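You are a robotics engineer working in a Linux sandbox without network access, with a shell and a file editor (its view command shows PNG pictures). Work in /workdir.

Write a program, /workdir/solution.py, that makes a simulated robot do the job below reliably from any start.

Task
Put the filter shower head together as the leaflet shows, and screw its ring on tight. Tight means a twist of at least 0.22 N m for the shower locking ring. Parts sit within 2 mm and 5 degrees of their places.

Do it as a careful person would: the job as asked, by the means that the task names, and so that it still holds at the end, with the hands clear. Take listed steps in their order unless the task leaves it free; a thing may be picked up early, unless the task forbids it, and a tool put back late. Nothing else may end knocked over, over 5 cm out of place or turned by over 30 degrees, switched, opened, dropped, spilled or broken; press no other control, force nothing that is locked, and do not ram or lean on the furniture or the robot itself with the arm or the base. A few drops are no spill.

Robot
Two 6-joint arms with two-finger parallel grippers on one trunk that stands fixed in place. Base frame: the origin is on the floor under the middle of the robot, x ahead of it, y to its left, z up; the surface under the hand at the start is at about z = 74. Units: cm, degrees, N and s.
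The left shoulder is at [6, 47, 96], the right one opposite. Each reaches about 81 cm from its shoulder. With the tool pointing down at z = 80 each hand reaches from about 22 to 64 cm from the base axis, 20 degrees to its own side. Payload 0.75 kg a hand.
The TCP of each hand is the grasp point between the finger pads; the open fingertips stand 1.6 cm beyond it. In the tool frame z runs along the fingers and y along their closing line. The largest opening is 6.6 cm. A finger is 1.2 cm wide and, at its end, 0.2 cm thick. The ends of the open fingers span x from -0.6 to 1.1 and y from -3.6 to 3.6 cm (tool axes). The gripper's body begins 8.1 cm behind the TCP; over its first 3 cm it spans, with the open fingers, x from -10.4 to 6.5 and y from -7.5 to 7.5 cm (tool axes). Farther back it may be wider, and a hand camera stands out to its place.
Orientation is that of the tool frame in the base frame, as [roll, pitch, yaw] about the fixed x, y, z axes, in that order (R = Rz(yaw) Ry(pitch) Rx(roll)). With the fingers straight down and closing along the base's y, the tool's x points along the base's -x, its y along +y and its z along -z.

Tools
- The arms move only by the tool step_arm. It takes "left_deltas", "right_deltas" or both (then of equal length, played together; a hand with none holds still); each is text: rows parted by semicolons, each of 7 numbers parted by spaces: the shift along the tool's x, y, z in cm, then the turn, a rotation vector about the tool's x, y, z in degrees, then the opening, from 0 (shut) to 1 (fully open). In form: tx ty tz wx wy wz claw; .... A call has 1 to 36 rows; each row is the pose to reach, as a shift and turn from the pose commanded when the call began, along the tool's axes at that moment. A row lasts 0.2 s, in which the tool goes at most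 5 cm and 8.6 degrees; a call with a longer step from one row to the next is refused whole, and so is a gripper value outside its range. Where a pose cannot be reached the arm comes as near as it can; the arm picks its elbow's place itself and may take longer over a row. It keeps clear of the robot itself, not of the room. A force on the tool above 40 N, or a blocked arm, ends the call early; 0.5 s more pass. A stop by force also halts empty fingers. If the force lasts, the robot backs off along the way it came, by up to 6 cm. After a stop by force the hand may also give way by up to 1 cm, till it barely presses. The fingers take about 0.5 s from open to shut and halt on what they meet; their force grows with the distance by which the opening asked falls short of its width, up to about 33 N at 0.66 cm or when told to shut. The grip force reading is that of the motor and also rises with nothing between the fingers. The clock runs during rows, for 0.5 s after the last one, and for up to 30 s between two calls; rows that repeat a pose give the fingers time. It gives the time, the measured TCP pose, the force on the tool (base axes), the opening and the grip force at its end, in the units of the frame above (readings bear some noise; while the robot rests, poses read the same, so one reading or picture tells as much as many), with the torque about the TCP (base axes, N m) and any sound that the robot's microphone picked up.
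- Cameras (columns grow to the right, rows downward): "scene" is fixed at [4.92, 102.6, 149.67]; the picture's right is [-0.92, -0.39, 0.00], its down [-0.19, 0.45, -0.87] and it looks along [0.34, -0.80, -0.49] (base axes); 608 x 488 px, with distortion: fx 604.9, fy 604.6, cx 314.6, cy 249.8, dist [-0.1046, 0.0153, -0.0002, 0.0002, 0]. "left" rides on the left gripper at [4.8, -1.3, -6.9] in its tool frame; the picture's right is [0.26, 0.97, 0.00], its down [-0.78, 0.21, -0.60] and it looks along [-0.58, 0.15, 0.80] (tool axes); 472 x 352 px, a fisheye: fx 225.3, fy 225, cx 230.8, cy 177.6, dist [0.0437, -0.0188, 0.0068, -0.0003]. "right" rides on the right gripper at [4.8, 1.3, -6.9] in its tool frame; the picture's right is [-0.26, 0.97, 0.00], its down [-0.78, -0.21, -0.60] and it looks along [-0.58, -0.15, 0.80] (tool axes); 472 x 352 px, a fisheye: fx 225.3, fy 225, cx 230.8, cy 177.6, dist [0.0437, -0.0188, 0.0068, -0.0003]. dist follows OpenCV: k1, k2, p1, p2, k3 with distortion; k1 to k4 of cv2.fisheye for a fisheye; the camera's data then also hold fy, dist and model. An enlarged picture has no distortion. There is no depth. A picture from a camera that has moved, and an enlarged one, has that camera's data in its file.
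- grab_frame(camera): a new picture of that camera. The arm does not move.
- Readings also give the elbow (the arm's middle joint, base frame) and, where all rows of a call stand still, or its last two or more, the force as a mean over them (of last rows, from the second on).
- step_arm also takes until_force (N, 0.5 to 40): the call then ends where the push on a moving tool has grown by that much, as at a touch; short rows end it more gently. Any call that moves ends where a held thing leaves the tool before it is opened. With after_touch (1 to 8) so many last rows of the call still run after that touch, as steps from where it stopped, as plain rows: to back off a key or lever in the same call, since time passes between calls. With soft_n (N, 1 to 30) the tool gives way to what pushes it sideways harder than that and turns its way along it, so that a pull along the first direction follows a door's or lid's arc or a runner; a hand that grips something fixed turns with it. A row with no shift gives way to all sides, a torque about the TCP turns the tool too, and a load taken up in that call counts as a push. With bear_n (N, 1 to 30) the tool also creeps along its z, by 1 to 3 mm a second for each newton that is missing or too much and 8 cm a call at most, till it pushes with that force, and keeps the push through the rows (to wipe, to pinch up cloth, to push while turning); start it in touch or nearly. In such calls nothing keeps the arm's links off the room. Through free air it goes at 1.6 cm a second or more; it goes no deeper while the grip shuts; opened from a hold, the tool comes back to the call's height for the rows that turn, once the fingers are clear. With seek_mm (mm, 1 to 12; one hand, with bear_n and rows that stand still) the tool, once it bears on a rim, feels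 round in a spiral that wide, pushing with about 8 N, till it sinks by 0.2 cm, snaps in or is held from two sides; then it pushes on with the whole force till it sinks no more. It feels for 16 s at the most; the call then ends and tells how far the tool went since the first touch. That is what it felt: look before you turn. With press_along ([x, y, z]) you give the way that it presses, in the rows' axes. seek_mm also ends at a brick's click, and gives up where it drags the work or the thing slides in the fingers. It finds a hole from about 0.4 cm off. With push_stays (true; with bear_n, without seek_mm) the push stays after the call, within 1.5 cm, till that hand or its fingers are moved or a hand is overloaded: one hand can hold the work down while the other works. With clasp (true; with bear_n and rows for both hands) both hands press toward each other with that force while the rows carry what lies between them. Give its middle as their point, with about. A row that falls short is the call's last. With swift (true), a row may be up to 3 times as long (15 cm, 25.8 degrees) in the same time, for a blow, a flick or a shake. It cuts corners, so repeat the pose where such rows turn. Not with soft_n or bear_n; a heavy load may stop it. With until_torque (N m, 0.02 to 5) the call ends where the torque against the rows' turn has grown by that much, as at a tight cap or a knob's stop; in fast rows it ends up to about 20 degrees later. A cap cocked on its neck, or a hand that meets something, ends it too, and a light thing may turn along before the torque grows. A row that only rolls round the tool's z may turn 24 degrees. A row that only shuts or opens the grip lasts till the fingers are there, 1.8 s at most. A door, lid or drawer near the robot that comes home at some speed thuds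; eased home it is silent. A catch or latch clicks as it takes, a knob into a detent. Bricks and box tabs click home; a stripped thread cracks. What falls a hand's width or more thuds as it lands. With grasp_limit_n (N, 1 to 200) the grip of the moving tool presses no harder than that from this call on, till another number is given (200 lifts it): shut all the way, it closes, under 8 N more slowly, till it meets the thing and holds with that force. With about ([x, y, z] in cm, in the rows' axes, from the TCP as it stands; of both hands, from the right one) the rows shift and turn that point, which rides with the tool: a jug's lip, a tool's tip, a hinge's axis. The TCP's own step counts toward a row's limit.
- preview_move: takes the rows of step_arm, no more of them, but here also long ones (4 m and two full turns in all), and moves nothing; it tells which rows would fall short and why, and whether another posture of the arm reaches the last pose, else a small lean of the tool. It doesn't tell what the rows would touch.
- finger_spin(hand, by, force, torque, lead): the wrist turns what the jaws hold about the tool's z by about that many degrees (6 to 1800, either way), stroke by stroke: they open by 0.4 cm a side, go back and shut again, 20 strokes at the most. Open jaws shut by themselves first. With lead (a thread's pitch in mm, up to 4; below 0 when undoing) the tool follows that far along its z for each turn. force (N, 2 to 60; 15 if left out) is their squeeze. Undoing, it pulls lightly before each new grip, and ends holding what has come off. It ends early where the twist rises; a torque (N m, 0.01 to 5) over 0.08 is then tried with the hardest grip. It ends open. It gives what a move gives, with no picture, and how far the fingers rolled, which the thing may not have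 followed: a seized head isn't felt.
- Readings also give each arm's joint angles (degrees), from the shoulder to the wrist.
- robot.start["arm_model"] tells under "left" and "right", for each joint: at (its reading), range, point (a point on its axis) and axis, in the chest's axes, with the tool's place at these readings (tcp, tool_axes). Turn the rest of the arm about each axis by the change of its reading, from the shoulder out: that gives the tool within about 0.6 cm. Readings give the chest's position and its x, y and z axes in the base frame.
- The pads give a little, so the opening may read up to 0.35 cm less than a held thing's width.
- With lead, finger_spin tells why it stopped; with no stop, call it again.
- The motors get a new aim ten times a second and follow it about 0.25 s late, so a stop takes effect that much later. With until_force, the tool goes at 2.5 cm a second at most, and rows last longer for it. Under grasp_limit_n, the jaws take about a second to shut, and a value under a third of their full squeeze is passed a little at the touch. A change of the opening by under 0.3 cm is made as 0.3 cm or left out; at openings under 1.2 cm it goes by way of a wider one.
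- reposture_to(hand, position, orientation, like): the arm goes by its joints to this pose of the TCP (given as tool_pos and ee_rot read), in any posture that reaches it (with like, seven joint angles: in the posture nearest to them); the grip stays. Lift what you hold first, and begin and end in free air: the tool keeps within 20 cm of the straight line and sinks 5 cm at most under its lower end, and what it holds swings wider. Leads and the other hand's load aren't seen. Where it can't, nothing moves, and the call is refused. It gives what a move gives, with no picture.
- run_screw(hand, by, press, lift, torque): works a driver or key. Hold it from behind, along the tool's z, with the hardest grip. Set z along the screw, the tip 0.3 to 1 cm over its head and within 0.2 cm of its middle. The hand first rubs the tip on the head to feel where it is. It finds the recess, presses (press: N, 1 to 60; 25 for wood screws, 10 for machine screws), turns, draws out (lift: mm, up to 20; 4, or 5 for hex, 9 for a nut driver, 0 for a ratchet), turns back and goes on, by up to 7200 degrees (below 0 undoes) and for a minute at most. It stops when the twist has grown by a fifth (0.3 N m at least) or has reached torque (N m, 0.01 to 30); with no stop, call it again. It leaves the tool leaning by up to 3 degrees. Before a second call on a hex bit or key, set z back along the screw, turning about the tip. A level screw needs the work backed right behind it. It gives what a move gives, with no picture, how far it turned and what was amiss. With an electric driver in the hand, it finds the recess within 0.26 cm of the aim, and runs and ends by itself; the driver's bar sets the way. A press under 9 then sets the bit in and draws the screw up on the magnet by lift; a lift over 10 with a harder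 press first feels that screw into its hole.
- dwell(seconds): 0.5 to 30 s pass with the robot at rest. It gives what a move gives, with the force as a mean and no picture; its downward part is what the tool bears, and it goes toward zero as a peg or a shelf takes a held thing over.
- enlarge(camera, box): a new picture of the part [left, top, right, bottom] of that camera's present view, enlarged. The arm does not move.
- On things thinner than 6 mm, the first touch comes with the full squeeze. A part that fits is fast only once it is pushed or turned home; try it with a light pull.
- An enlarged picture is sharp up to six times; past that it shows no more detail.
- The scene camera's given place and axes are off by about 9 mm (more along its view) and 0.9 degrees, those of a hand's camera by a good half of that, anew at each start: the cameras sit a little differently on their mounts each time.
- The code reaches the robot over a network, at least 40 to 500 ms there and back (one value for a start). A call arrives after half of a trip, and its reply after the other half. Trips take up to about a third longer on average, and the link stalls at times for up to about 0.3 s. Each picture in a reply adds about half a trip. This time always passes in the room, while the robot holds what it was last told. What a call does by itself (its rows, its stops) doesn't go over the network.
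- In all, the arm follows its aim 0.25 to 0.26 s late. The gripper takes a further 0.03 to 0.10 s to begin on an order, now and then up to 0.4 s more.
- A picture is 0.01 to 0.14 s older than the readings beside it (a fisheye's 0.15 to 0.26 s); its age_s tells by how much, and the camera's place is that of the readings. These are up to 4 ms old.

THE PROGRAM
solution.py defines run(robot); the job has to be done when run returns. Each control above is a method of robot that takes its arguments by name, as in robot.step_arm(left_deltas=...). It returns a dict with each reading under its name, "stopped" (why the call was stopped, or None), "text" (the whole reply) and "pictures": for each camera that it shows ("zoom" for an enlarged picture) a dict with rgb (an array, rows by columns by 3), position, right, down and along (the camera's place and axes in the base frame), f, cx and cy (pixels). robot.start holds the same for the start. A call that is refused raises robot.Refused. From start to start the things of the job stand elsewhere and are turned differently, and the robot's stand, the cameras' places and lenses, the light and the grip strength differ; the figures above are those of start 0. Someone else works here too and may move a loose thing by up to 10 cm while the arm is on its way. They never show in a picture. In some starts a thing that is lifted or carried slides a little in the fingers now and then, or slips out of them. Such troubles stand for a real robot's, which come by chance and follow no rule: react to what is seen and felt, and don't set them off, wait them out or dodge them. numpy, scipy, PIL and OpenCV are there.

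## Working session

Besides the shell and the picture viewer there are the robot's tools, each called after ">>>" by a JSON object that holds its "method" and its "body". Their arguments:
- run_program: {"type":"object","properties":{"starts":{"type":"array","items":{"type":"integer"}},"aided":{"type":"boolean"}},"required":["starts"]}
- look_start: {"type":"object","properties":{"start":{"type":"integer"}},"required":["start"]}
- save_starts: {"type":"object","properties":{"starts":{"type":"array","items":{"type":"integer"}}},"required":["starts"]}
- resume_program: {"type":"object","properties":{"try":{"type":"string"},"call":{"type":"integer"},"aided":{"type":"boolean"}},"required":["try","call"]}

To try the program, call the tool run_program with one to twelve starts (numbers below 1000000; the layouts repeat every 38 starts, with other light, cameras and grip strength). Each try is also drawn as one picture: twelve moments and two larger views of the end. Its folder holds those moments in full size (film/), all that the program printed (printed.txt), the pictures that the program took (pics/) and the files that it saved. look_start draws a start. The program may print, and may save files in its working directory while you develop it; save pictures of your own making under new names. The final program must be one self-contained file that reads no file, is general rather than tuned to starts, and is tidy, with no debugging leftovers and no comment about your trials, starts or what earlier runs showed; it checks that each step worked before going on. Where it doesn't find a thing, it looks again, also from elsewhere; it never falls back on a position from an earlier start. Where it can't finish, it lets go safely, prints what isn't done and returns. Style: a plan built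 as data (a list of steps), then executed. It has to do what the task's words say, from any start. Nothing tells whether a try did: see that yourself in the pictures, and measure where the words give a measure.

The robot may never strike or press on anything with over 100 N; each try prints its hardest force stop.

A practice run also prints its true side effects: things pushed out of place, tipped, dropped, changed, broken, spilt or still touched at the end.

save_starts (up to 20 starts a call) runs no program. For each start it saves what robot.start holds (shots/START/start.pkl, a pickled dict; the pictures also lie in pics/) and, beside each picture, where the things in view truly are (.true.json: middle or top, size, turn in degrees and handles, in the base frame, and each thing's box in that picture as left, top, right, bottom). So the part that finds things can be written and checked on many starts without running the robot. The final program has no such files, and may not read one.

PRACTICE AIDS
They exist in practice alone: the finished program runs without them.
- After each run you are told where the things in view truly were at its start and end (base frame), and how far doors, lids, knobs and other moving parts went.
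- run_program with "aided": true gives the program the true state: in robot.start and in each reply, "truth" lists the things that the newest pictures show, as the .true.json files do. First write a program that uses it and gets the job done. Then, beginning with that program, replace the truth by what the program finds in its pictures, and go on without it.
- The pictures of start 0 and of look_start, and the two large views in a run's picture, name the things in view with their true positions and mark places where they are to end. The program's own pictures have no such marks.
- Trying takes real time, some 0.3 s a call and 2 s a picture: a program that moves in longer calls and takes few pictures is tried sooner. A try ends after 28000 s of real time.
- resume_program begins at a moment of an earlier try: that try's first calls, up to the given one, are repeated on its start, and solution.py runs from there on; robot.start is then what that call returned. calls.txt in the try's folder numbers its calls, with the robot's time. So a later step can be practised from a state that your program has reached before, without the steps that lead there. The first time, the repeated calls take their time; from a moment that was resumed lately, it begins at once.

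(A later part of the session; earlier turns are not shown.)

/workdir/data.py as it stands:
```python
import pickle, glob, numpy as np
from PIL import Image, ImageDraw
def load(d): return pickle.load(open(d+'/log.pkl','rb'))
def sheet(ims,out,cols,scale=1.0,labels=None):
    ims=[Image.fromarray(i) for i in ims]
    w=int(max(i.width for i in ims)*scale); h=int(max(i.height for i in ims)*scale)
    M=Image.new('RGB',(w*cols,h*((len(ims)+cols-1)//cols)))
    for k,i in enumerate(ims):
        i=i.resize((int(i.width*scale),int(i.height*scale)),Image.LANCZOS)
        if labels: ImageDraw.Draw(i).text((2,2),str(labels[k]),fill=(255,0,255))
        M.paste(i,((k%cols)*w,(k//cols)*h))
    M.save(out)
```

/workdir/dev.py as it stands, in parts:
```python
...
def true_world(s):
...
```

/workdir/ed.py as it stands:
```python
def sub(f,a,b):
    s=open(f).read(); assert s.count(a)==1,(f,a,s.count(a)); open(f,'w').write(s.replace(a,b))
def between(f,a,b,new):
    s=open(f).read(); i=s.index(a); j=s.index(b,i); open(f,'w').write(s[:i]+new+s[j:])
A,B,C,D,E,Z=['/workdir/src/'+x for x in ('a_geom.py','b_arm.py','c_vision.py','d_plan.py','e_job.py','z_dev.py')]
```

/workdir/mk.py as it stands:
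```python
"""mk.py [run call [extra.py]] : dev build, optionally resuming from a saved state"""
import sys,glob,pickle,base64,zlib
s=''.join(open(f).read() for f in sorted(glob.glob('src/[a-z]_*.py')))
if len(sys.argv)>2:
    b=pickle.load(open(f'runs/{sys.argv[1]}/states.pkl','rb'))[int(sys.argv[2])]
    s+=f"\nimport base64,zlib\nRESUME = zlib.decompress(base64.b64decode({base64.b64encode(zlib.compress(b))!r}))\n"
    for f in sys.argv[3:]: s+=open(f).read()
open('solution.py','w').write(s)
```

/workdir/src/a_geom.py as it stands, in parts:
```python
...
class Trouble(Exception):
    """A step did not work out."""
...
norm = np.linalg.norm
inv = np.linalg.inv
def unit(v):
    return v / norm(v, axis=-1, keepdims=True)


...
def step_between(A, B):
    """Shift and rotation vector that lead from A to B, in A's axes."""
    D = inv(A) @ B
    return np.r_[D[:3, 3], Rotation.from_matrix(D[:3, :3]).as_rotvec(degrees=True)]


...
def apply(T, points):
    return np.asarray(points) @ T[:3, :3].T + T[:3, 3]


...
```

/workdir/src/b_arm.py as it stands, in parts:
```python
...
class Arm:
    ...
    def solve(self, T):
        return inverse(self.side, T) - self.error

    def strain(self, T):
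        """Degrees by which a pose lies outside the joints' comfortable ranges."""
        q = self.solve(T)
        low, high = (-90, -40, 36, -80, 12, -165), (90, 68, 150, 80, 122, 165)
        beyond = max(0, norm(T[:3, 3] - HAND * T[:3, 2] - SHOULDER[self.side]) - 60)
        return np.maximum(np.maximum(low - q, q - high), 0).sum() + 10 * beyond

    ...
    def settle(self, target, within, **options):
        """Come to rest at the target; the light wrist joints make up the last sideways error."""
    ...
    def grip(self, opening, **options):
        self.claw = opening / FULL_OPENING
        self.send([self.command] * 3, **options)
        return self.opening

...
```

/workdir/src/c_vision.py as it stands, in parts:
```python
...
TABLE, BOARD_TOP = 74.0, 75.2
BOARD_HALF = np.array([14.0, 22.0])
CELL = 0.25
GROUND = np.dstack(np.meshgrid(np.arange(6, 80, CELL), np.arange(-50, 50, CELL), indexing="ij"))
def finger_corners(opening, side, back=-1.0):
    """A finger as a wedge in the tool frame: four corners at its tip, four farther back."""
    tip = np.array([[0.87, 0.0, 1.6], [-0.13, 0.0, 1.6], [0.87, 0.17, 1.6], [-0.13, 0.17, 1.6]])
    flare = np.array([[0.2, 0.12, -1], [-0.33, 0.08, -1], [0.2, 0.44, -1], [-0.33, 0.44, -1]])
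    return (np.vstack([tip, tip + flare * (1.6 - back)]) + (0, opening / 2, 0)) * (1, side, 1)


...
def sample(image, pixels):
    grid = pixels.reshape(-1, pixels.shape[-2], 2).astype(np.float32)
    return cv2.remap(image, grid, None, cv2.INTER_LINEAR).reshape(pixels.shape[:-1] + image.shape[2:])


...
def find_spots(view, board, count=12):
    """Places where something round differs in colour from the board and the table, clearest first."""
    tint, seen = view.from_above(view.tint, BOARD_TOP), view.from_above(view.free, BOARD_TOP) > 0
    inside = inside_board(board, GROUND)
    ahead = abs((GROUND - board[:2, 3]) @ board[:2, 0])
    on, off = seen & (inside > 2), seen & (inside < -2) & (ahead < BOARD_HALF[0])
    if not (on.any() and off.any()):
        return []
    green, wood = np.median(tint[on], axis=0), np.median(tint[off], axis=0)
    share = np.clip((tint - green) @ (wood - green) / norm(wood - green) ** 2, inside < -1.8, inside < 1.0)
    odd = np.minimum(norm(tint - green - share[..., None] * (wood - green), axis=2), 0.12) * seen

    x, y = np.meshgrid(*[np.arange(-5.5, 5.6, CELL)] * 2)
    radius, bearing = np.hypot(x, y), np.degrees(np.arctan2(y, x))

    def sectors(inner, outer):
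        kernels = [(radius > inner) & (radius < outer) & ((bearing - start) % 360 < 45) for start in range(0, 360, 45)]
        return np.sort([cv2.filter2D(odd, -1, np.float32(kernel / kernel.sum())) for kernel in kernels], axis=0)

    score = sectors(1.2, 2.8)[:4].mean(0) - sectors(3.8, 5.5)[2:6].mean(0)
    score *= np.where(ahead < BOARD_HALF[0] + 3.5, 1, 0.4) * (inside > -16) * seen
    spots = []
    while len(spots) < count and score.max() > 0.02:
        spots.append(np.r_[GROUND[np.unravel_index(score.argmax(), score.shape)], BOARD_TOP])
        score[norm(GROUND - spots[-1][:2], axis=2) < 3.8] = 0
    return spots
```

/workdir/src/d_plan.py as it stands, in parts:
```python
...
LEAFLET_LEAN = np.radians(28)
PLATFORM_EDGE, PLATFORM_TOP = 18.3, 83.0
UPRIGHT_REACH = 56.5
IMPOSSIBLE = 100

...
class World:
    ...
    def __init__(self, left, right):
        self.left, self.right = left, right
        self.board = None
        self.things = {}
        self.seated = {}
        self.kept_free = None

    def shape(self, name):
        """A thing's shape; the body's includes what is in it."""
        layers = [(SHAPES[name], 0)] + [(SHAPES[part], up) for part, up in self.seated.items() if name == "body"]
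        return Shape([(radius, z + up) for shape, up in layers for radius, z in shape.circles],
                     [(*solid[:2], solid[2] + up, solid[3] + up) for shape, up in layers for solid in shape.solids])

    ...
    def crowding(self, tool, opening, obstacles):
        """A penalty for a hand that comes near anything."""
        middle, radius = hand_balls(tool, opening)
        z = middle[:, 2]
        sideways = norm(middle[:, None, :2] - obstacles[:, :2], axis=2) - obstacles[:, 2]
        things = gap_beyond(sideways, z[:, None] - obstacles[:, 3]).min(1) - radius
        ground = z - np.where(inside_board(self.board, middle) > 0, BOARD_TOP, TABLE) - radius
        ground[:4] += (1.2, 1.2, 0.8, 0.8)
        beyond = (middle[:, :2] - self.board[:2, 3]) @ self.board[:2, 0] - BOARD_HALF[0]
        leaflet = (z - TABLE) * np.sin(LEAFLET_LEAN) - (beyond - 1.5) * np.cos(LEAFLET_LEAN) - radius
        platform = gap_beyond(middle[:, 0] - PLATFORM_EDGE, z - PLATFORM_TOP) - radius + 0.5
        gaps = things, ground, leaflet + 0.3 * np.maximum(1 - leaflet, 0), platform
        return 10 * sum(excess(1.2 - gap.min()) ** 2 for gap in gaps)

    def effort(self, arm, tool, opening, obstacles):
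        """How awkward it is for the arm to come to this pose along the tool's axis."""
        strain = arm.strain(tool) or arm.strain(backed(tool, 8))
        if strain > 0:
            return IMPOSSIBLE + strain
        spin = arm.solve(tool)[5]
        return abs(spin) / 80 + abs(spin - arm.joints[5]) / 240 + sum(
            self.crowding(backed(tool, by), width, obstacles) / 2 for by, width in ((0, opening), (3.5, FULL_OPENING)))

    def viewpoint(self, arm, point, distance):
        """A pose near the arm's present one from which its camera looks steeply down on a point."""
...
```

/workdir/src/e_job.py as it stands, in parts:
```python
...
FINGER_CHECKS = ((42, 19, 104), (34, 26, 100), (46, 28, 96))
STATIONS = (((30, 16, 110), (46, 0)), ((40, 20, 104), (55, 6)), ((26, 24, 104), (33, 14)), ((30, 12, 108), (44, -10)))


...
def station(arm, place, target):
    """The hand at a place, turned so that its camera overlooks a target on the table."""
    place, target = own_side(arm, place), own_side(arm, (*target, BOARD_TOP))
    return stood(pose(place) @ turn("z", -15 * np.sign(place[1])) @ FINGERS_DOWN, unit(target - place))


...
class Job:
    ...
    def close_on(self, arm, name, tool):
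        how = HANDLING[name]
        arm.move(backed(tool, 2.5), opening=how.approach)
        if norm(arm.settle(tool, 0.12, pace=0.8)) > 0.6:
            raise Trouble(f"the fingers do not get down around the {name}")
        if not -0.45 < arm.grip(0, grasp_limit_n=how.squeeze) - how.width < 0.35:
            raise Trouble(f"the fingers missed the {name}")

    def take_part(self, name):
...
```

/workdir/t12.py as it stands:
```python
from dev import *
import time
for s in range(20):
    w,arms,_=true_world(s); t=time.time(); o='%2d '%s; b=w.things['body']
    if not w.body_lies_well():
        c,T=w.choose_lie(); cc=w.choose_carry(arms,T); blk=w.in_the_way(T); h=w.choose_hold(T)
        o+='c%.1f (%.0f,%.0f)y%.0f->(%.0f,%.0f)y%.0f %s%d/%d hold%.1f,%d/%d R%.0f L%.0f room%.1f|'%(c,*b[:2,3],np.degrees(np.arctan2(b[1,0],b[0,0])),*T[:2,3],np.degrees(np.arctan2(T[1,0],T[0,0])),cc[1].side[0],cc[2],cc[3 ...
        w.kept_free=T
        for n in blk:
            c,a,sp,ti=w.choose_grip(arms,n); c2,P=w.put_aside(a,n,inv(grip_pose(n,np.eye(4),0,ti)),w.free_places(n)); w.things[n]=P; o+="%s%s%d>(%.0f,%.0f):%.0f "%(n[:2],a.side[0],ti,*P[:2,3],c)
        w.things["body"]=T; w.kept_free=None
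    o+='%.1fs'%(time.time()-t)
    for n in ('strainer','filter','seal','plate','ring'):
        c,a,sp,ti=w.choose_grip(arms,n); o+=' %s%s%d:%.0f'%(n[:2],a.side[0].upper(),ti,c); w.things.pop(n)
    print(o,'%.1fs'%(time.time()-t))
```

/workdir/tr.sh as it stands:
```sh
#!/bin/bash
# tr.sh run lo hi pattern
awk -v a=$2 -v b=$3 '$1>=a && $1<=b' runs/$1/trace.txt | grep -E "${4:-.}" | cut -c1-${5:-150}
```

```bash
cd /workdir && cat > t34.py <<'E'
from dev import *
import sys
w,arms,_=true_world(0)
ST=eval(sys.argv[1]) if len(sys.argv)>1 else STATIONS
G=GROUND[::4,::4]; P=np.dstack([G,np.full(G.shape[:2],76.5)])
ims=[];lab=[]; best=np.zeros(G.shape[:2])
for (pl,tg),arm in product(ST,arms[::-1]):
    T=station(arm,pl,tg); C=T@arm.mount; v=apply(inv(C),P); d=norm(v,axis=2); off=np.arccos(v[...,2]/d)
    px=arm.lens['f']*(off*(1+0.0437*off**2-0.0188*off**4))[...,None]*unit(v[...,:2])+(arm.lens['cx'],arm.lens['cy'])
    half=arm.lens['f']*4/d
    ok=(px[...,0]>half)&(px[...,0]<472-half)&(px[...,1]>half)&(px[...,1]<352-half)
    fr=np.ones((352,472),np.uint8)
    for side in(-1,1):
        c=apply(inv(C)@T,finger_corners(6.6,side,-4)); o=np.arccos(c[:,2]/norm(c,axis=1)); cp=arm.lens['f']*o[:,None]*unit(c[:,:2])+(arm.lens['cx'],arm.lens['cy'])
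        cv2.fillConvexPoly(fr,cv2.convexHull(cp.astype(np.int32)),0)
    fr=cv2.erode(fr,np.ones((21,21),np.uint8)); ok&=sample(fr,px)>0
    a=np.arctan2(v[...,0],v[...,2]); 
    ok&=(px[...,0]>60)&(px[...,0]<410)&(px[...,1]<280)
    eye=C[:3,3]; e=eye-P; s=(83-76.5)/e[...,2]; ok&=(P[...,0]-2.5+s*e[...,0]>16.8)
    q=np.where(ok,np.clip((e[...,2]/d)*(38/d),0,1),0); best=np.maximum(best,q)
    ims.append(q); lab.append(f'{arm.side} {pl} {tg} s{arm.strain(T):.0f}')
out=[]
for q in ims+[best]:
    im=cv2.applyColorMap(np.uint8(q*255),cv2.COLORMAP_VIRIDIS)[...,::-1]; im=cv2.resize(im[::-1,::-1].copy(),None,fx=4,fy=4,interpolation=0)
    cv2.rectangle(im,((50-32)*4,(80-64)*4),((50+32)*4,(80-19)*4),(255,0,0),1); out.append(im)
sheet(out,'pics/m.png',4,1,lab+['best'])
E
python3 t34.py "STATIONS+(((30,14,104),(22,2)),)"
```

```text
(no output)
```

View /workdir/pics/m.png

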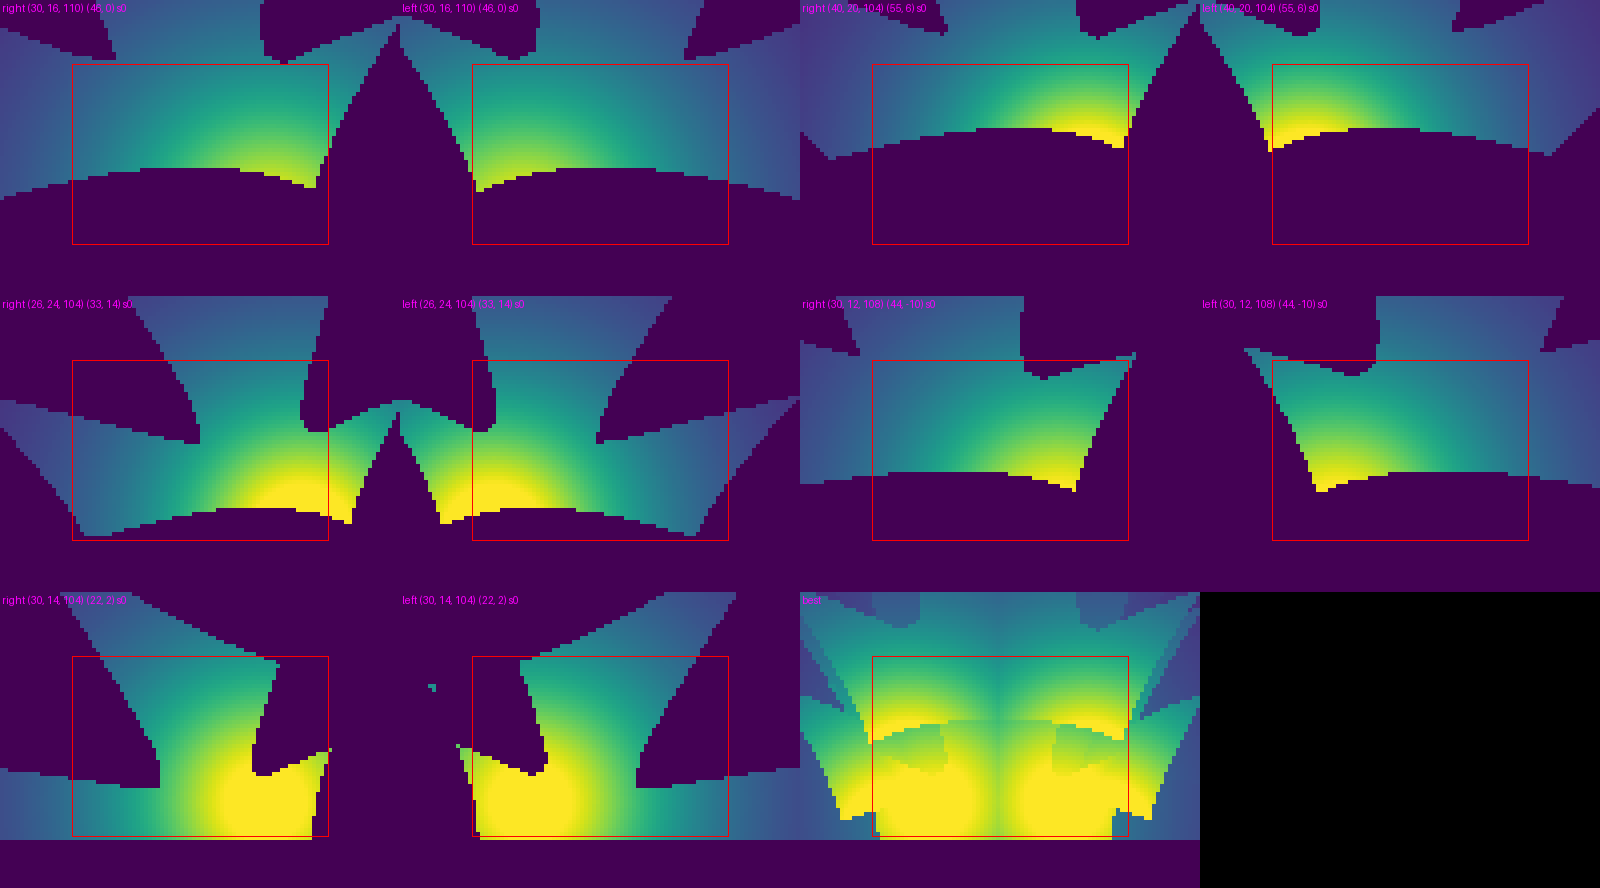

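```bash
cd /workdir && python3 - <<'E'
from ed import *
sub(E,'''STATIONS = (((30, 16, 110), (46, 0)), ((40, 20, 104), (55, 6)), ((26, 24, 104), (33, 14)), ((30, 12, 108), (44, -10)))
''','''STATIONS = (((30, 16, 110), (46, 0)), ((30, 14, 104), (23, 2)), ((40, 20, 104), (55, 6)),
            ((26, 24, 104), (33, 14)), ((30, 12, 108), (44, -10)))
''')
sub(D,'''PLATFORM_EDGE, PLATFORM_TOP = 18.3, 83.0
''','')
sub(C,'''BOARD_HALF = np.array([14.0, 22.0])
''','''PLATFORM_EDGE, PLATFORM_TOP = 18.3, 83.0
BOARD_HALF = np.array([14.0, 22.0])
''')
sub(C,'''0.4) * (inside > -16) * seen
''','''0.4) * (inside > -16) * seen
    score[GROUND[..., 0] < PLATFORM_EDGE - 1] = 0
''')
sub(D,'''z - PLATFORM_TOP) - radius + 0.5
        gaps = things, ground, leaflet + 0.3 * np.maximum(1 - leaflet, 0), platform
''','''z - PLATFORM_TOP) - radius
        gaps = things, ground, leaflet + 0.3 * np.maximum(1 - leaflet, 0), 0.6 * platform
''')
sub(D,'''        self.kept_free = None

''','''        self.kept_free = None
        self.missed_grips = []

''')
sub(D,'''        spin = arm.solve(tool)[5]
        return abs(spin) / 80 + abs(spin - arm.joints[5]) / 240 + sum(
''','''        spin = arm.solve(tool)[5]
        misses = sum(side == arm.side and norm(step_between(tool, T) / (2, 2, 2, 15, 15, 40)) < 1
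                     for side, T in self.missed_grips)
        return 3 * misses + abs(spin) / 80 + abs(spin - arm.joints[5]) / 240 + sum(
''')
sub(E,'''        if norm(arm.settle(tool, 0.12, pace=0.8)) > 0.6:
            raise Trouble(f"the fingers do not get down around the {name}")
        if not -0.45 < arm.grip(0, grasp_limit_n=how.squeeze) - how.width < 0.35:
            raise Trouble(f"the fingers missed the {name}")
''','''        self.world.missed_grips.append((arm.side, tool))
        if norm(arm.settle(tool, 0.12, pace=0.8)) > 0.6:
            raise Trouble(f"the fingers do not get down around the {name}")
        if not -0.45 < arm.grip(0, grasp_limit_n=how.squeeze) - how.width < 0.35:
            raise Trouble(f"the fingers missed the {name}")
        self.world.missed_grips.pop()
''')
E
python3 t12.py
```

```text
 0 c9.5 (47,7)y-63->(38,-3)y-90 l0/0 hold2.3,180/-30 R55 L59 room-3.7|rir0>(46,-8):11 1.8s stR20:13 fiL10:2 seR0:1 plR-10:3 riR0:1 3.1s
 1 c8.1 (41,9)y-63->(41,-3)y-90 l0/0 hold2.4,180/-30 R56 L61 room2.3|2.0s stL10:2 fiL10:2 seR0:1 plR0:1 riR0:1 2.8s
 2 0.0s stR10:2 fiL10:2 seR0:0 plR0:1 riR0:1 1.0s
 3 c14.6 (53,0)y-66->(43,-7)y-100 l0/10 hold2.3,180/-30 R55 L65 room-3.3|rir0>(54,-19):11 0.7s stR10:2 fiL30:4 seR0:1 plR0:1 riR0:0 1.3s
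 4 c6.6 (38,13)y52->(32,-3)y-80 l0/0 hold2.2,180/-30 R51 L57 room5.2|2.2s stL10:2 fiR20:3 seR0:1 plR0:0 riR0:0 3.1s
 5 c3.9 (36,11)y-84->(33,0)y-80 l0/0 hold2.2,180/-30 R54 L54 room3.4|0.9s stL10:2 fiL0:0 seR0:1 plR0:1 riR10:2 1.7s
 6 c9.5 (46,8)y-15->(37,-2)y-80 l0/0 hold2.3,180/-30 R55 L58 room-1.4|rir0>(46,-6):10 1.5s stR0:0 fiL20:3 seR0:0 plR0:2 riR0:0 2.8s
 7 c9.1 (47,11)y-66->(37,-2)y-90 l0/0 hold2.3,180/-30 R54 L58 room-1.7|rir10>(47,-1):12 0.9s stR0:2 fiL10:2 seR0:1 plR10:2 riR10:2 1.6s
 8 c8.4 (41,14)y-63->(33,0)y-90 l0/0 hold2.1,180/-30 R54 L54 room-3.0|ril0>(42,4):10 0.7s stR0:0 fiR0:0 seL0:1 plR0:1 riL0:0 1.5s
 9 c5.4 (48,15)y5->(36,-2)y-80 l0/0 hold2.3,180/-30 R54 L57 room3.7|0.3s stR0:0 fiL0:0 seL0:1 plR10:2 riL0:0 0.9s
10 c5.7 (43,8)y2->(32,-5)y-80 l0/0 hold2.3,180/-30 R50 L58 room3.4|1.4s stR0:1 fiR20:3 seR0:2 plL10:2 riR0:1 2.4s
11 c5.1 (31,7)y-100->(26,4)y-100 l0/0 hold1.8,180/-30 R55 L47 room2.4|1.6s stL0:1 fiL0:1 seL10:2 plR0:1 riR0:1 3.3s
12 c6.6 (49,7)y3->(31,2)y-100 l0/0 hold1.9,180/-30 R55 L51 room2.1|1.9s stR0:0 fiL0:1 seR10:2 plR0:0 riR0:1 3.6s
13 c5.1 (28,15)y115->(28,2)y-150 l180/0 hold1.8,180/-30 R54 L50 room3.8|2.9s stR0:1 fiL10:2 seR0:1 plR0:1 riR0:0 4.3s
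14 c12.5 (51,4)y-64->(43,-7)y-80 l0/10 hold2.6,180/-30 R55 L65 room-3.1|rir0>(50,-12):11 0.8s stR0:1 fiL20:3 seR20:3 plR0:1 riR0:1 1.5s
15 c9.5 (46,4)y-61->(40,-4)y-70 l0/0 hold2.5,180/-30 R55 L61 room-5.0|rir0>(38,-13):11 2.4s stL30:16 fiR0:0 seR0:1 plR0:0 riR0:0 3.8s
16 c7.3 (46,1)y-65->(36,1)y-90 l0/0 hold2.1,180/-30 R56 L55 room2.5|1.7s stR10:2 fiL0:0 seR10:2 plR0:0 riR0:1 3.3s
17 c4.2 (35,5)y-63->(28,4)y-90 l0/0 hold1.8,180/-30 R55 L49 room2.6|2.7s stL-10:4 fiL0:0 seL0:1 plR0:1 riL0:0 5.0s
18 c5.6 (46,3)y16->(34,-1)y-90 l0/0 hold2.1,180/-30 R54 L56 room3.7|2.3s stR0:0 fiR0:0 seR0:0 plR0:0 riR0:0 3.3s
19 c4.7 (46,1)y-62->(36,-1)y-80 l0/0 hold2.2,180/-30 R55 L56 room2.9|0.8s stR0:1 fiL10:2 seR0:2 plR0:2 riR0:1 1.7s
```

```bash
cd /workdir && python3 mk.py && python3 -c "import solution"
```

```text
(no output)
```

>>> {"method": "run_program", "body": {"starts": [17,15,14,11], "aided": true}}

```text
start 17: the program ran to its end; ended at 508 s after 282 calls; force stops 0; side effects: none; picture: runs/022_start17/film.png
truly, at the start (base frame, cm): hand shower body middle [31.5, 11.6, 77.5], turned -63.0 degrees; mesh strainer middle [20.1, 3.8, 76.1], turned 1.0 degrees; bead filter middle [43.0, 20.9, 76.8], turned -17.0 degrees; shower seal middle [46.7, 11.6, 75.6], turned 130.0 degrees; spray plate middle [46.7, -12.3, 76.1], turned -95.0 degrees; shower locking ring middle [29.6, -4.7, 76.2], turned 74.0 degrees; shower head leaflet middle [62.6, 8.6, 87.3], turned -88.0 degrees; green work board middle [33.9, 4.8, 74.6], turned -88.0 degrees
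truly, at the end (base frame, cm): hand shower body middle [27.4, 10.6, 77.5], turned -89.0 degrees; bead filter middle [27.5, 2.9, 77.9], turned -49.0 degrees; shower seal middle [27.4, 3.0, 79.7], turned 21.0 degrees; spray plate middle [27.4, 3.0, 80.6], turned -81.0 degrees; shower locking ring middle [27.5, 3.0, 79.7], turned 63.0 degrees; boat funnel middle [34.5, 63.5, 76.2], turned -90.0 degrees; green work board middle [33.9, 4.8, 74.6], turned -88.0 degrees; boat funnel middle [34.5, 69.0, 76.2], turned -90.0 degrees; funnel crown middle [26.5, 71.1, 74.6], turned -90.0 degrees; upper deck middle [43.5, 70.0, 75.0], turned -90.0 degrees
Could not put the spray plate on: the plate is not where it was
Could not put the locking ring on: the right arm was stopped: stopped in row 5 (right hand): the held thing left the tool; the commanded pose is now the measured one

start 15: the program ran to its end; ended at 518 s after 277 calls; force stops 0; side effects: none; picture: runs/022_start15/film.png
truly, at the start (base frame, cm): hand shower body middle [42.3, 10.2, 77.5], turned -61.0 degrees; mesh strainer middle [58.6, 1.4, 76.1], turned 99.0 degrees; bead filter middle [31.4, -2.2, 76.8], turned 8.0 degrees; shower seal middle [33.3, -26.5, 74.4], turned -91.0 degrees; spray plate middle [47.5, -17.7, 76.1], turned -110.0 degrees; shower locking ring middle [39.0, -4.5, 76.2], turned -86.0 degrees; green work board middle [45.0, 3.5, 74.6], turned -86.0 degrees
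truly, at the end (base frame, cm): hand shower body middle [38.6, 3.5, 77.5], turned -92.0 degrees; mesh strainer middle [38.3, -4.1, 76.7], turned 98.0 degrees; bead filter middle [38.3, -4.1, 77.9], turned -10.0 degrees; shower seal middle [38.4, -4.1, 79.7], turned -81.0 degrees; spray plate middle [38.4, -4.1, 80.6], turned -97.0 degrees; shower locking ring middle [38.4, -4.1, 79.7], turned -91.0 degrees; boat funnel middle [44.5, 63.5, 76.2], turned -90.0 degrees; green work board middle [45.0, 3.4, 74.6], turned -86.0 degrees; boat funnel middle [44.5, 69.0, 76.2], turned -90.0 degrees; funnel crown middle [36.5, 71.1, 74.6], turned -90.0 degrees

start 14: the program ran to its end; ended at 454 s after 272 calls; force stops 0; side effects: none; picture: runs/022_start14/film.png
truly, at the start (base frame, cm): hand shower body middle [48.0, 10.4, 77.5], turned -64.0 degrees; mesh strainer middle [35.3, -5.4, 75.7], turned -71.0 degrees; bead filter middle [60.9, 21.4, 76.8], turned 118.0 degrees; shower seal middle [59.7, -7.8, 75.6], turned 159.0 degrees; spray plate middle [56.4, -18.1, 76.1], turned -152.0 degrees; shower locking ring middle [45.2, -5.9, 76.2], turned -51.0 degrees; green work board middle [50.4, 3.6, 74.6], turned -89.0 degrees
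truly, at the end (base frame, cm): hand shower body middle [42.3, 1.0, 77.5], turned -79.0 degrees; mesh strainer middle [43.7, -6.5, 76.7], turned -106.0 degrees; bead filter middle [43.7, -6.5, 77.9], turned 98.0 degrees; spray plate middle [43.6, -6.5, 80.6], turned -134.0 degrees; shower locking ring middle [43.6, -6.5, 79.7], turned -22.0 degrees; boat funnel middle [49.5, 63.5, 76.2], turned -90.0 degrees; funnel crown middle [41.5, 71.1, 74.6], turned -90.0 degrees
Could not put the locking ring on: the right arm was stopped: stopped in row 6 (right hand): the held thing left the tool; the commanded pose is now the measured one

start 11: the program ran to its end; ended at 475 s after 316 calls; force stops 0; side effects: none; picture: runs/022_start11/film.png
truly, at the start (base frame, cm): hand shower body middle [32.8, 14.5, 77.5], turned -100.0 degrees; mesh strainer middle [48.8, 7.9, 76.1], turned -62.0 degrees; bead filter middle [47.1, 25.9, 76.8], turned 78.0 degrees; shower seal middle [46.3, -0.6, 75.6], turned -121.0 degrees; spray plate middle [40.8, -19.3, 75.2], turned -130.0 degrees; shower locking ring middle [28.6, -3.5, 76.2], turned 36.0 degrees; green work board middle [35.2, 5.0, 74.6], turned -92.0 degrees; shower head leaflet middle [65.4, 12.7, 87.3], turned -87.0 degrees
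truly, at the end (base frame, cm): hand shower body middle [34.1, 5.4, 77.5], turned -83.0 degrees; mesh strainer middle [35.0, -2.2, 76.7], turned -74.0 degrees; bead filter middle [35.1, -2.2, 77.9], turned 38.0 degrees; shower seal middle [35.0, -2.1, 79.7], turned -117.0 degrees; spray plate middle [35.0, -2.1, 80.6], turned -92.0 degrees; shower locking ring middle [35.0, -2.1, 79.7], turned 39.0 degrees; green work board middle [35.2, 5.0, 74.6], turned -92.0 degrees; boat funnel middle [34.5, 68.5, 76.2], turned -90.0 degrees; boat funnel middle [34.5, 74.0, 76.2], turned -90.0 degrees
Could not put the strainer in: the strainer does not go in
Could not put the seal in: the seal is not seated
Could not put the seal in: the seal is not seated
Could not screw the ring tight: the body is not where it was
```

```bash
cd /workdir; for s in 17 14 11 15; do echo == $s; ./tr.sh 022_start$s 0 500 "TROUBLE|choose|DONE (f|s|t)|LIE|PUTDOWN|SEAT|LOW|STIR|OPENED|step_arm" 130; done
```

```text
== 17
  7   10.6 DONE find the work board from call 0
 25   29.7 DONE find the body and the parts from call 8
 25   29.7 LIE 3.87 [26.96  3.52 79.8 ] -90.0 []
 25   29.7 choose body left (0, 0)
 29   39.0 choose body left (0, 0)
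 41   61.9 OPENED bo[27.5, 11.1]/0/79.8/-90
 43   65.3 PUTDOWN
 46   67.2 choose strainer left (0, -10)
 48   73.3 choose strainer left (0, -10)
 64  100.9 LOW [-0.02  0.02  0.07]
 67  109.0 STIR [27.52  2.95 80.98]
 71  114.1 OPENED bo[27.5, 10.9]/0/79.8/-89 st[27.6, 3.2]/0/77.7/-60
 75  119.4 SEAT strainer True
 75  119.4 choose filter left (330, 0)
 77  123.1 choose filter left (330, 0)
 90  145.7 LOW [-0.02  0.01  0.15]
 96  155.9 OPENED bo[27.5, 10.8]/0/79.8/-89 fi[27.7, 3.2]/0/79.5/-49
100  160.8 SEAT filter True
100  160.8 choose seal left (45, 0)
102  166.6 choose seal left (45, 0)
116  192.6 LOW [-0.03 -0.01  0.1 ]
119  195.0 OPENED bo[27.5, 10.8]/0/79.8/-89 se[27.6, 3.1]/0/80.1/21
123  199.9 SEAT seal True
123  199.9 choose plate right (45, 0)
126  207.8 TROUBLE the plate is not where it was
132  215.8 DONE find the body and the parts from call 130
132  215.8 choose plate right (45, 0)
134  220.6 choose plate right (45, 0)
150  247.0 LOW [-0.03 -0.06  0.01]
153  249.5 OPENED bo[27.5, 10.8]/0/79.8/-89 pl[27.6, 3.2]/0/81.5/-81
157  254.4 SEAT plate True
157  254.4 choose ring right (60, 0)
159  257.7 choose ring right (60, 0)
169  274.7 step_arm stopped in row 5 (right hand): the held thing left the tool; the commanded pose is now the measured one
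169  274.7 TROUBLE the right arm was stopped: stopped in row 5 (right hand): the held thing left the tool; the commanded pose is n
186  294.2 DONE find the body and the parts from call 173
186  294.2 choose ring right (60, 0)
189  301.4 choose ring right (60, 0)
204  326.3 LOW [-0.02 -0.05 -0.16]
209  334.5 OPENED bo[27.5, 10.8]/0/79.8/-89 ri[27.6, 3.2]/0/81.3/72
213  339.6 SEAT ring True
213  339.6 choose body left (180, -30)
217  347.2 choose body left (180, -20)
266  482.4 step_arm stopped in row 31 (right hand): the torque grew by the amount asked; the commanded pose is now the measured on
273  491.3 DONE screw the ring tight from call 214
281  507.8 DONE take the hands clear from call 274
== 14
  7    9.2 DONE find the work board from call 0
 15   10.8 DONE find the body and the parts from call 8
 15   10.8 LIE 12.65 [42.87 -6.6  79.8 ] -80.0 ['ring']
 15   10.8 choose ring right (45, 0)
 18   24.3 choose ring right (45, 0)
 30   44.3 PUTDOWN
 30   44.3 choose body left (0, 10)
 34   50.8 choose body left (0, 10)
 45   71.3 OPENED bo[42.0, 1.6]/0/79.8/-81
 47   74.2 PUTDOWN
 50   77.1 choose strainer right (90, 0)
 53   86.8 choose strainer right (90, 0)
 65  105.6 LOW [-0.03 -0.02  0.12]
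 71  114.1 OPENED bo[42.1, 1.5]/0/79.8/-81 st[43.1, -6.1]/0/77.7/-108
 75  118.3 SEAT strainer True
 75  118.3 choose filter left (345, 20)
 78  125.8 choose filter left (330, 20)
 92  146.9 LOW [0.   0.01 0.13]
 95  154.2 STIR [42.95 -6.66 83.64]
 99  160.1 OPENED bo[41.8, 1.2]/0/79.8/-80 fi[43.2, -6.3]/0/79.5/97
103  166.9 SEAT filter True
103  166.9 choose seal right (45, 20)
106  174.9 choose seal right (45, 20)
123  200.0 LOW [0.03 0.04 0.16]
126  201.9 OPENED bo[41.8, 1.2]/0/79.8/-80 se[43.2, -6.4]/0/80.1/165
130  206.3 SEAT seal True
130  206.3 choose plate right (30, 0)
132  209.6 choose plate right (30, 0)
148  232.7 LOW [-0.04 -0.12 -0.26]
151  234.5 OPENED bo[41.8, 1.2]/0/79.8/-80 pl[43.2, -6.4]/0/81.5/-132
155  238.5 SEAT plate True
155  238.5 choose ring right (30, 0)
157  241.1 choose ring right (30, 0)
164  252.8 step_arm stopped in row 6 (right hand): the held thing left the tool; the commanded pose is now the measured one
164  252.8 TROUBLE the right arm was stopped: stopped in row 6 (right hand): the held thing left the tool; the commanded pose is n
167  255.3 OPENED bo[41.8, 1.2]/0/79.8/-80 ri[50.0, -11.1]/0/77.1/-53
171  259.6 DONE find the body and the parts from call 169
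171  259.6 choose ring right (15, 0)
173  263.9 choose ring right (15, 0)
192  291.3 LOW [ 0.02 -0.03  0.05]
197  297.8 OPENED bo[41.9, 1.2]/0/79.8/-80 ri[43.3, -6.3]/0/81.3/-18
201  302.0 SEAT ring True
201  302.0 choose body left (180, -30)
205  309.2 choose body left (180, -30)
256  431.2 step_arm stopped in row 31 (right hand): the torque grew by the amount asked; the commanded pose is now the measured on
263  438.7 DONE screw the ring tight from call 202
271  453.5 DONE take the hands clear from call 264
== 11
  7    8.8 DONE find the work board from call 0
 23   21.9 DONE find the body and the parts from call 8
 23   21.9 LIE 4.91 [36.16 -1.67 79.8 ] -80.0 []
 23   21.9 choose body left (0, 0)
 27   29.6 choose body left (0, 0)
 38   49.2 OPENED bo[34.4, 5.8]/0/79.8/-80
 40   51.8 PUTDOWN
 43   53.2 choose strainer left (300, 0)
 45   56.2 choose strainer left (300, 0)
 62   79.8 LOW [ 0.03 -0.01  0.11]
 65   87.0 STIR [35.98 -2.27 82.32]
 65   87.0 TROUBLE the strainer does not go in
 73   97.2 LOW [-0.02  0.01 -0.16]
 79  109.5 OPENED bo[34.3, 5.6]/2/80.4/-81 st[35.6, -1.9]/2/77.9/-71
 83  113.6 SEAT strainer True
 83  113.6 choose filter left (315, 0)
 85  117.3 choose filter left (330, 0)
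 97  135.3 LOW [-0.01  0.03 -0.11]
103  143.5 OPENED bo[34.2, 5.5]/1/79.8/-80 fi[35.5, -2.0]/1/79.5/40
107  147.6 SEAT filter True
107  147.6 choose seal left (315, 10)
109  150.7 choose seal left (315, 10)
124  172.0 LOW [ 0.01  0.03 -0.03]
127  173.8 OPENED bo[34.3, 5.5]/0/79.8/-80 se[35.5, -2.0]/5/80.5/-128
131  177.9 SEAT seal False
131  177.9 TROUBLE the seal is not seated
133  180.8 choose seal left (30, 0)
135  182.6 choose seal left (30, 0)
152  204.7 LOW [-0.02  0.    0.26]
155  206.5 OPENED bo[34.2, 5.8]/0/79.8/-81 se[35.4, -1.7]/5/80.6/-131
159  211.1 SEAT seal False
159  211.1 TROUBLE the seal is not seated
161  214.0 choose seal left (30, 0)
163  215.9 choose seal left (30, 0)
178  236.7 LOW [-0.02  0.03 -0.08]
181  238.6 OPENED bo[34.1, 5.7]/0/79.8/-82 se[35.2, -1.8]/0/80.1/-116
185  242.7 SEAT seal True
185  242.7 choose plate right (15, 0)
188  249.4 choose plate right (15, 0)
199  266.1 LOW [0.02 0.04 0.14]
202  268.0 OPENED bo[34.1, 5.7]/0/79.8/-82 pl[35.2, -1.9]/0/81.5/-91
206  271.8 SEAT plate True
206  271.8 choose ring right (45, 0)
208  274.7 choose ring right (45, 0)
223  295.5 LOW [-0.01  0.03  0.24]
228  301.1 OPENED bo[34.1, 5.7]/0/79.8/-82 ri[35.1, -1.9]/0/81.3/46
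232  305.0 SEAT ring True
232  305.0 choose body left (180, -30)
236  311.6 choose body left (180, -30)
238  317.4 TROUBLE the body is not where it was
244  323.4 DONE find the body and the parts from call 242
244  323.4 choose body left (180, -30)
248  329.7 choose body left (180, -30)
300  453.3 step_arm stopped in row 32 (right hand): the torque grew by the amount asked; the commanded pose is now the measured on
307  460.5 DONE screw the ring tight from call 245
315  475.4 DONE take the hands clear from call 308
== 15
  7   11.0 DONE find the work board from call 0
 21   26.8 DONE find the body and the parts from call 8
 21   26.8 LIE 9.7 [38.4  -3.62 79.8 ] -90.0 ['ring']
 21   26.8 choose ring right (45, 0)
 24   36.6 choose ring right (45, 0)
 37   61.5 PUTDOWN
 37   61.5 choose body left (0, 0)
 41   68.4 choose body left (0, 0)
 53   91.8 OPENED bo[38.4, 3.7]/0/79.8/-90
 55   95.4 PUTDOWN
 58   97.9 choose strainer left (315, 30)
 60  103.2 choose strainer left (315, 30)
 73  128.0 PUTDOWN
 73  128.0 choose strainer right (45, 0)
 76  136.0 choose strainer right (45, 0)
 92  163.3 LOW [0.01 0.05 0.19]
 98  172.5 OPENED bo[38.4, 3.9]/0/79.8/-90 st[38.4, -3.7]/0/77.7/100
102  177.9 SEAT strainer True
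102  177.9 choose filter right (60, 0)
104  181.0 choose filter right (60, 0)
120  208.0 LOW [-0.05 -0.14 -0.14]
126  219.0 OPENED bo[38.4, 3.8]/0/79.8/-91 fi[38.3, -3.8]/0/79.5/-9
130  224.3 SEAT filter True
130  224.3 choose seal right (30, 0)
132  228.3 choose seal right (45, 0)
148  256.7 LOW [0.1  0.03 0.14]
151  259.2 OPENED bo[38.4, 3.8]/0/79.8/-91 se[38.3, -3.8]/0/80.1/-79
155  264.4 SEAT seal True
155  264.4 choose plate right (30, 0)
157  268.3 choose plate right (30, 0)
174  297.7 LOW [-0.01  0.01 -0.27]
177  300.2 OPENED bo[38.4, 3.8]/0/79.8/-91 pl[38.4, -3.8]/0/81.5/-96
181  305.4 SEAT plate True
181  305.4 choose ring right (45, 0)
183  308.4 choose ring right (45, 0)
197  333.0 LOW [-0.01 -0.04 -0.07]
202  340.0 OPENED bo[38.4, 3.8]/0/79.8/-91 ri[38.3, -3.8]/0/81.3/-70
206  345.3 SEAT ring True
206  345.3 choose body left (180, -30)
210  352.8 choose body left (180, -30)
262  493.1 step_arm stopped in row 33 (right hand): the torque grew by the amount asked; the commanded pose is now the measured on
268  501.0 DONE screw the ring tight from call 207
276  518.1 DONE take the hands clear from call 269
```

```bash
cd /workdir && ./tr.sh 022_start17 157 187 "grip|move|fit ring 0.[3-9]|held|TRUTH|TROU|FOUND" 170; echo; ./tr.sh 022_start14 157 174 "grip|move|fit ring|held|TRUTH|TROU|FOUND" 170; python3 - <<'E'
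from dev import *
for d,i in (('022_start17',169),('022_start14',164)):
    st,log=load('runs/'+d); n,k,r=log[i]; print(r['text'][-900:]); print(k)
E
```

```text
157  254.4    fit plate 0.64 [27.19  2.83 80.34] [-0.1 -0.2] moved [ 0.01 -0.01  0.01]
157  254.4 TRUTH bo[27.5, 10.8]/0/79.8/-89 st[27.6, 3.1]/0/77.7/-60 fi[27.7, 3.2]/0/79.5/-49 se[27.6, 3.2]/0/80.1/21 pl[27.6, 3.2]/0/81.5/-81 ri[29.6, -4.7]/0/77.1/74
158  257.7       move r [29.  -4.8 85.5] miss [-0.09 -0.2   0.05] q [61. 32. 83.  0. 63. -0.] 
159  257.7    fit ring 0.58 [29.   -5.14 77.2 ] [-0.6  1.4] moved [ 0.16 -0.28 -0.03]
160  260.6       move r [29.  -4.9 81. ] miss [ 0.18 -0.03 -0.1 ] q [62. 37. 84. -2. 58.  2.] 
161  260.6    fit ring 0.56 [29.05 -5.17 77.22] [0. 0.] moved [ 0.05 -0.03  0.02]
162  262.8       move r [29.1 -5.  80. ] miss [-0.13  0.03 -0.01] q [61. 37. 86. -1. 56.  1.] 
163  265.0       move r [29.1 -5.  77.5] miss [ 0.2   0.17 -0.07] q [61. 40. 87. -1. 52.  0.] 
164  266.4       move r [29.1 -5.  77.6] miss [-0.12  0.2   0.23] q [61. 40. 87. -2. 52.  1.] 
165  267.8       move r [29.1 -5.  77.4] miss [0.12 0.06 0.01] q [61. 40. 87. -1. 51.  0.] 
166  269.2       move r [29.1 -5.  77.3] miss [0.01 0.04 0.02] q [61. 40. 87. -1. 51.  0.] 
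167  271.0    grip right 0.0 -> 5.79 19.0
168  272.8       move r [29.2 -5.1 79.8] miss [-0.17 -0.19  0.05] q [61. 37. 86. -1. 54.  1.] [-0.2, 0.4, -8.9]
169  274.7 step_arm stopped in row 5 (right hand): the held thing left the tool; the commanded pose is now the measured one
169  274.7 TROUBLE the right arm was stopped: stopped in row 5 (right hand): the held thing left the tool; the commanded pose is now the measured one
170  276.1    grip right 0.0 -> 0.0 18.2
171  277.7    grip right 1.5 -> 1.5 0.0
172  279.1       move r [29.  -2.7 87.4] miss [-0.15  0.13 -1.13] q [63. 32. 77. -2. 68.  3.] 
173  281.9       move r [ 30. -16. 110.] miss [-0.14  0.29 -0.21] q [ 54. -15. 104.  -6.  56.  40.] 
175  281.9    fit ring 0.0 [31.63 -4.92 76.26] [0. 0.] moved [ 2.29 -0.58 -0.9 ]
176  281.9    fit ring 0.06 [ 28.64 -20.2   75.5 ] [-18.    0.2] moved [ 2.62  1.83 -0.46]
177  281.9    fit ring 0.04 [ 40.27 -30.06  76.31] [-3.8  1.2] moved [1.68 2.02 0.35]
178  281.9    fit ring 0.12 [ 51.6  -10.29  76.29] [32.2 -1.1] moved [-3.08  0.17  0.33]
179  281.9    fit ring 0.05 [ 31.55 -20.08  77.19] [0.2 1.1] moved [1.76 2.7  1.23]
180  289.4       move l [ 30.  16. 110.] miss [-0.09  0.05  0.61] q [-55. -13. 103.   9.  59. -39.] 
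182  289.4    fit ring 0.01 [30.53 -6.04 76.46] [-3.1 -1.4] moved [ 1.19 -0.67 -0.7 ]
183  289.4    fit ring 0.04 [42.72 44.63 76.23] [-0.5  1.1] moved [-1.15  1.75  0.27]
184  294.2       move r [ 30. -14. 104.] miss [ 0.    0.11 -0.16] q [42.  5. 91. 25. 78. 22.] 
186  294.2    fit ring 0.56 [29.32 -4.72 77.28] [ 1.  -0.1] moved [-0.1  -0.4   0.12]
187  298.6       move l [28. 36. 98.] miss [-0.33  0.11  0.1 ] q [-26. -18. 124.   2.  74. -23.] 

157  241.1    fit ring 0.57 [ 50.68 -10.81  77.13] [-0.6  0.5] moved [ 0.24  0.17 -0.03]
158  243.6       move r [ 50.8 -10.7  80.9] miss [0.01 0.05 0.04] q [40. 57. 46. -2. 76. 10.] 
159  243.6    fit ring 0.57 [ 50.67 -10.77  77.12] [-0.1  0.5] moved [-0.01  0.03 -0.01]
160  245.3       move r [ 50.9 -10.8  79.9] miss [-0.27 -0.14 -0.17] q [39. 58. 45. -1. 76. 10.] 
161  247.3       move r [ 50.9 -10.8  77.4] miss [0.02 0.09 0.03] q [40. 60. 47. -1. 72. 10.] 
162  248.9    grip right 0.0 -> 5.77 19.0
163  250.5       move r [ 50.8 -10.9  79.9] miss [0.33 0.28 1.  ] q [40. 58. 47. -2. 75. 10.] [-0.9, -1.7, -7.7]
164  252.8 step_arm stopped in row 6 (right hand): the held thing left the tool; the commanded pose is now the measured one
164  252.8 TROUBLE the right arm was stopped: stopped in row 6 (right hand): the held thing left the tool; the commanded pose is now the measured one
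165  254.0    grip right 0.0 -> 0.0 16.5
166  255.3    grip right 1.5 -> 1.51 0.1
168  256.7       move r [44.8 -7.7 87.1] miss [-0.03  0.08  0.24] q [46. 47. 52. -1. 81.  9.] 
169  259.6       move r [ 30. -16. 110.] miss [ 0.23  0.33 -0.42] q [ 56. -16. 105.  -8.  56.  44.] 
171  259.6    fit ring 0.59 [ 49.82 -11.24  77.39] [-0.1  0.1] moved [-0.69 -0.04  0.23]
172  263.9       move r [ 50.  -11.2  85.7] miss [0.38 0.13 0.76] q [40. 52. 48. -1. 81. 25.] 
173  263.9    fit ring 0.56 [ 49.88 -11.3   77.17] [-0.6 -0.2] moved [ 0.05 -0.06 -0.22]
174  266.3       move r [ 50.  -11.3  81. ] miss [-0.36 -0.21 -0.4 ] q [40. 53. 52. -1. 73. 26.] 
clock: 274.7
left_tool_pos: [28.08, 36.83, 98.65]
left_ee_rot: [179.2, 0.9, 176.5]
left_contact_force: [4.2, -2.1, 3.1]
left_torque: [0.15, 0.26, 0.03]
left_opening: 6.58
left_grip_force: 0.0
left_joint angles: [25.6, -20.4, 0.0, 125.0, -1.1, 74.9, 22.4]
left_elbow: [1.6, 49.11, 126.2]
right_tool_pos: [29.29, -1.92, 86.44]
right_ee_rot: [-178.7, 2.3, -118.9]
right_contact_force: [6.5, 15.8, -1.6]
right_torque: [-0.28, 0.22, -0.02]
right_opening: 2.82
right_grip_force: 0.0
right_joint angles: [63.2, 34.7, 0.0, 76.5, -1.5, 66.6, 2.7]
right_elbow: [15.89, -27.39, 117.3]
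right joints allow a turn about the tool's z of: [170.0, -170.0]
chest position: [-0.01, 0.0, 96.0]
chest axes: [[1.0, 0.0, 0.0], [0.0, 1.0, 0.0], [0.0, 0.0, 1.0]]
stopped in row 5 (right hand): the held thing left the tool; the commanded pose is now the measured one
{'right_deltas': '-0.328 -0.119 -2.374 0.214 -0.401 0.038 0.000;-0.410 -0.184 -4.799 0.264 -0.400 -0.330 0.000;-0.492 -0.249 -7.224 0.310 -0.399 -0.241 0.000;-1.926 1.974 -5.033 -0.022 1.993 0.051 0.000;-3.827 3.860 -4.780 -0.085 2.093 0.119 0.000;-5.726 5.745 -4.526 -0.146 2.197 0.185 0.000;-5.726 5.745 -4.526 -0.146 2.197 0.185 0.000;-5.726 5.745 -4.526 -0.146 2.197 0.185 0.000;-5.726 5.745 -4.526 -0.146 2.197 0.185 0.000'}
clock: 252.8
left_tool_pos: [27.87, 36.56, 98.45]
left_ee_rot: [179.4, 1.5, 178.8]
left_contact_force: [1.0, -0.2, 0.1]
left_torque: [0.03, 0.03, -0.03]
left_opening: 6.58
left_grip_force: 0.1
left_joint angles: [26.5, -20.9, 0.0, 125.8, -1.2, 74.0, 25.6]
left_elbow: [1.41, 49.31, 126.22]
right_tool_pos: [44.78, -7.25, 86.21]
right_ee_rot: [-179.0, 0.1, -142.6]
right_contact_force: [-10.4, -10.1, -1.6]
right_torque: [0.09, -0.21, 0.0]
right_opening: 2.32
right_grip_force: 0.1
right_joint angles: [46.1, 47.5, 0.0, 53.6, -1.0, 79.1, 8.9]
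right_elbow: [24.1, -28.22, 111.9]
right joints allow a turn about the tool's z of: [160.0, -180.0]
chest position: [-0.0, 0.02, 96.0]
chest axes: [[1.0, 0.0, 0.0], [0.0, 1.0, 0.0], [0.0, 0.0, 1.0]]
stopped in row 6 (right hand): the held thing left the tool; the commanded pose is now the measured one
{'right_deltas': '0.403 -0.139 -1.703 0.410 1.194 -0.094 0.000;0.361 -0.222 -4.411 0.428 1.193 -0.342 0.000;0.321 -0.303 -7.119 0.442 1.193 -0.264 0.000;1.771 2.366 -6.750 -0.146 0.831 -3.485 0.000;3.141 4.947 -6.701 -0.516 0.330 -6.685 0.000;4.509 7.528 -6.656 -0.907 -0.159 -9.868 0.000;4.509 7.528 -6.656 -0.907 -0.159 -9.868 0.000;4.509 7.528 -6.656 -0.907 -0.159 -9.868 0.000;4.509 7.528 -6.656 -0.907 -0.159 -9.868 0.000'}
```

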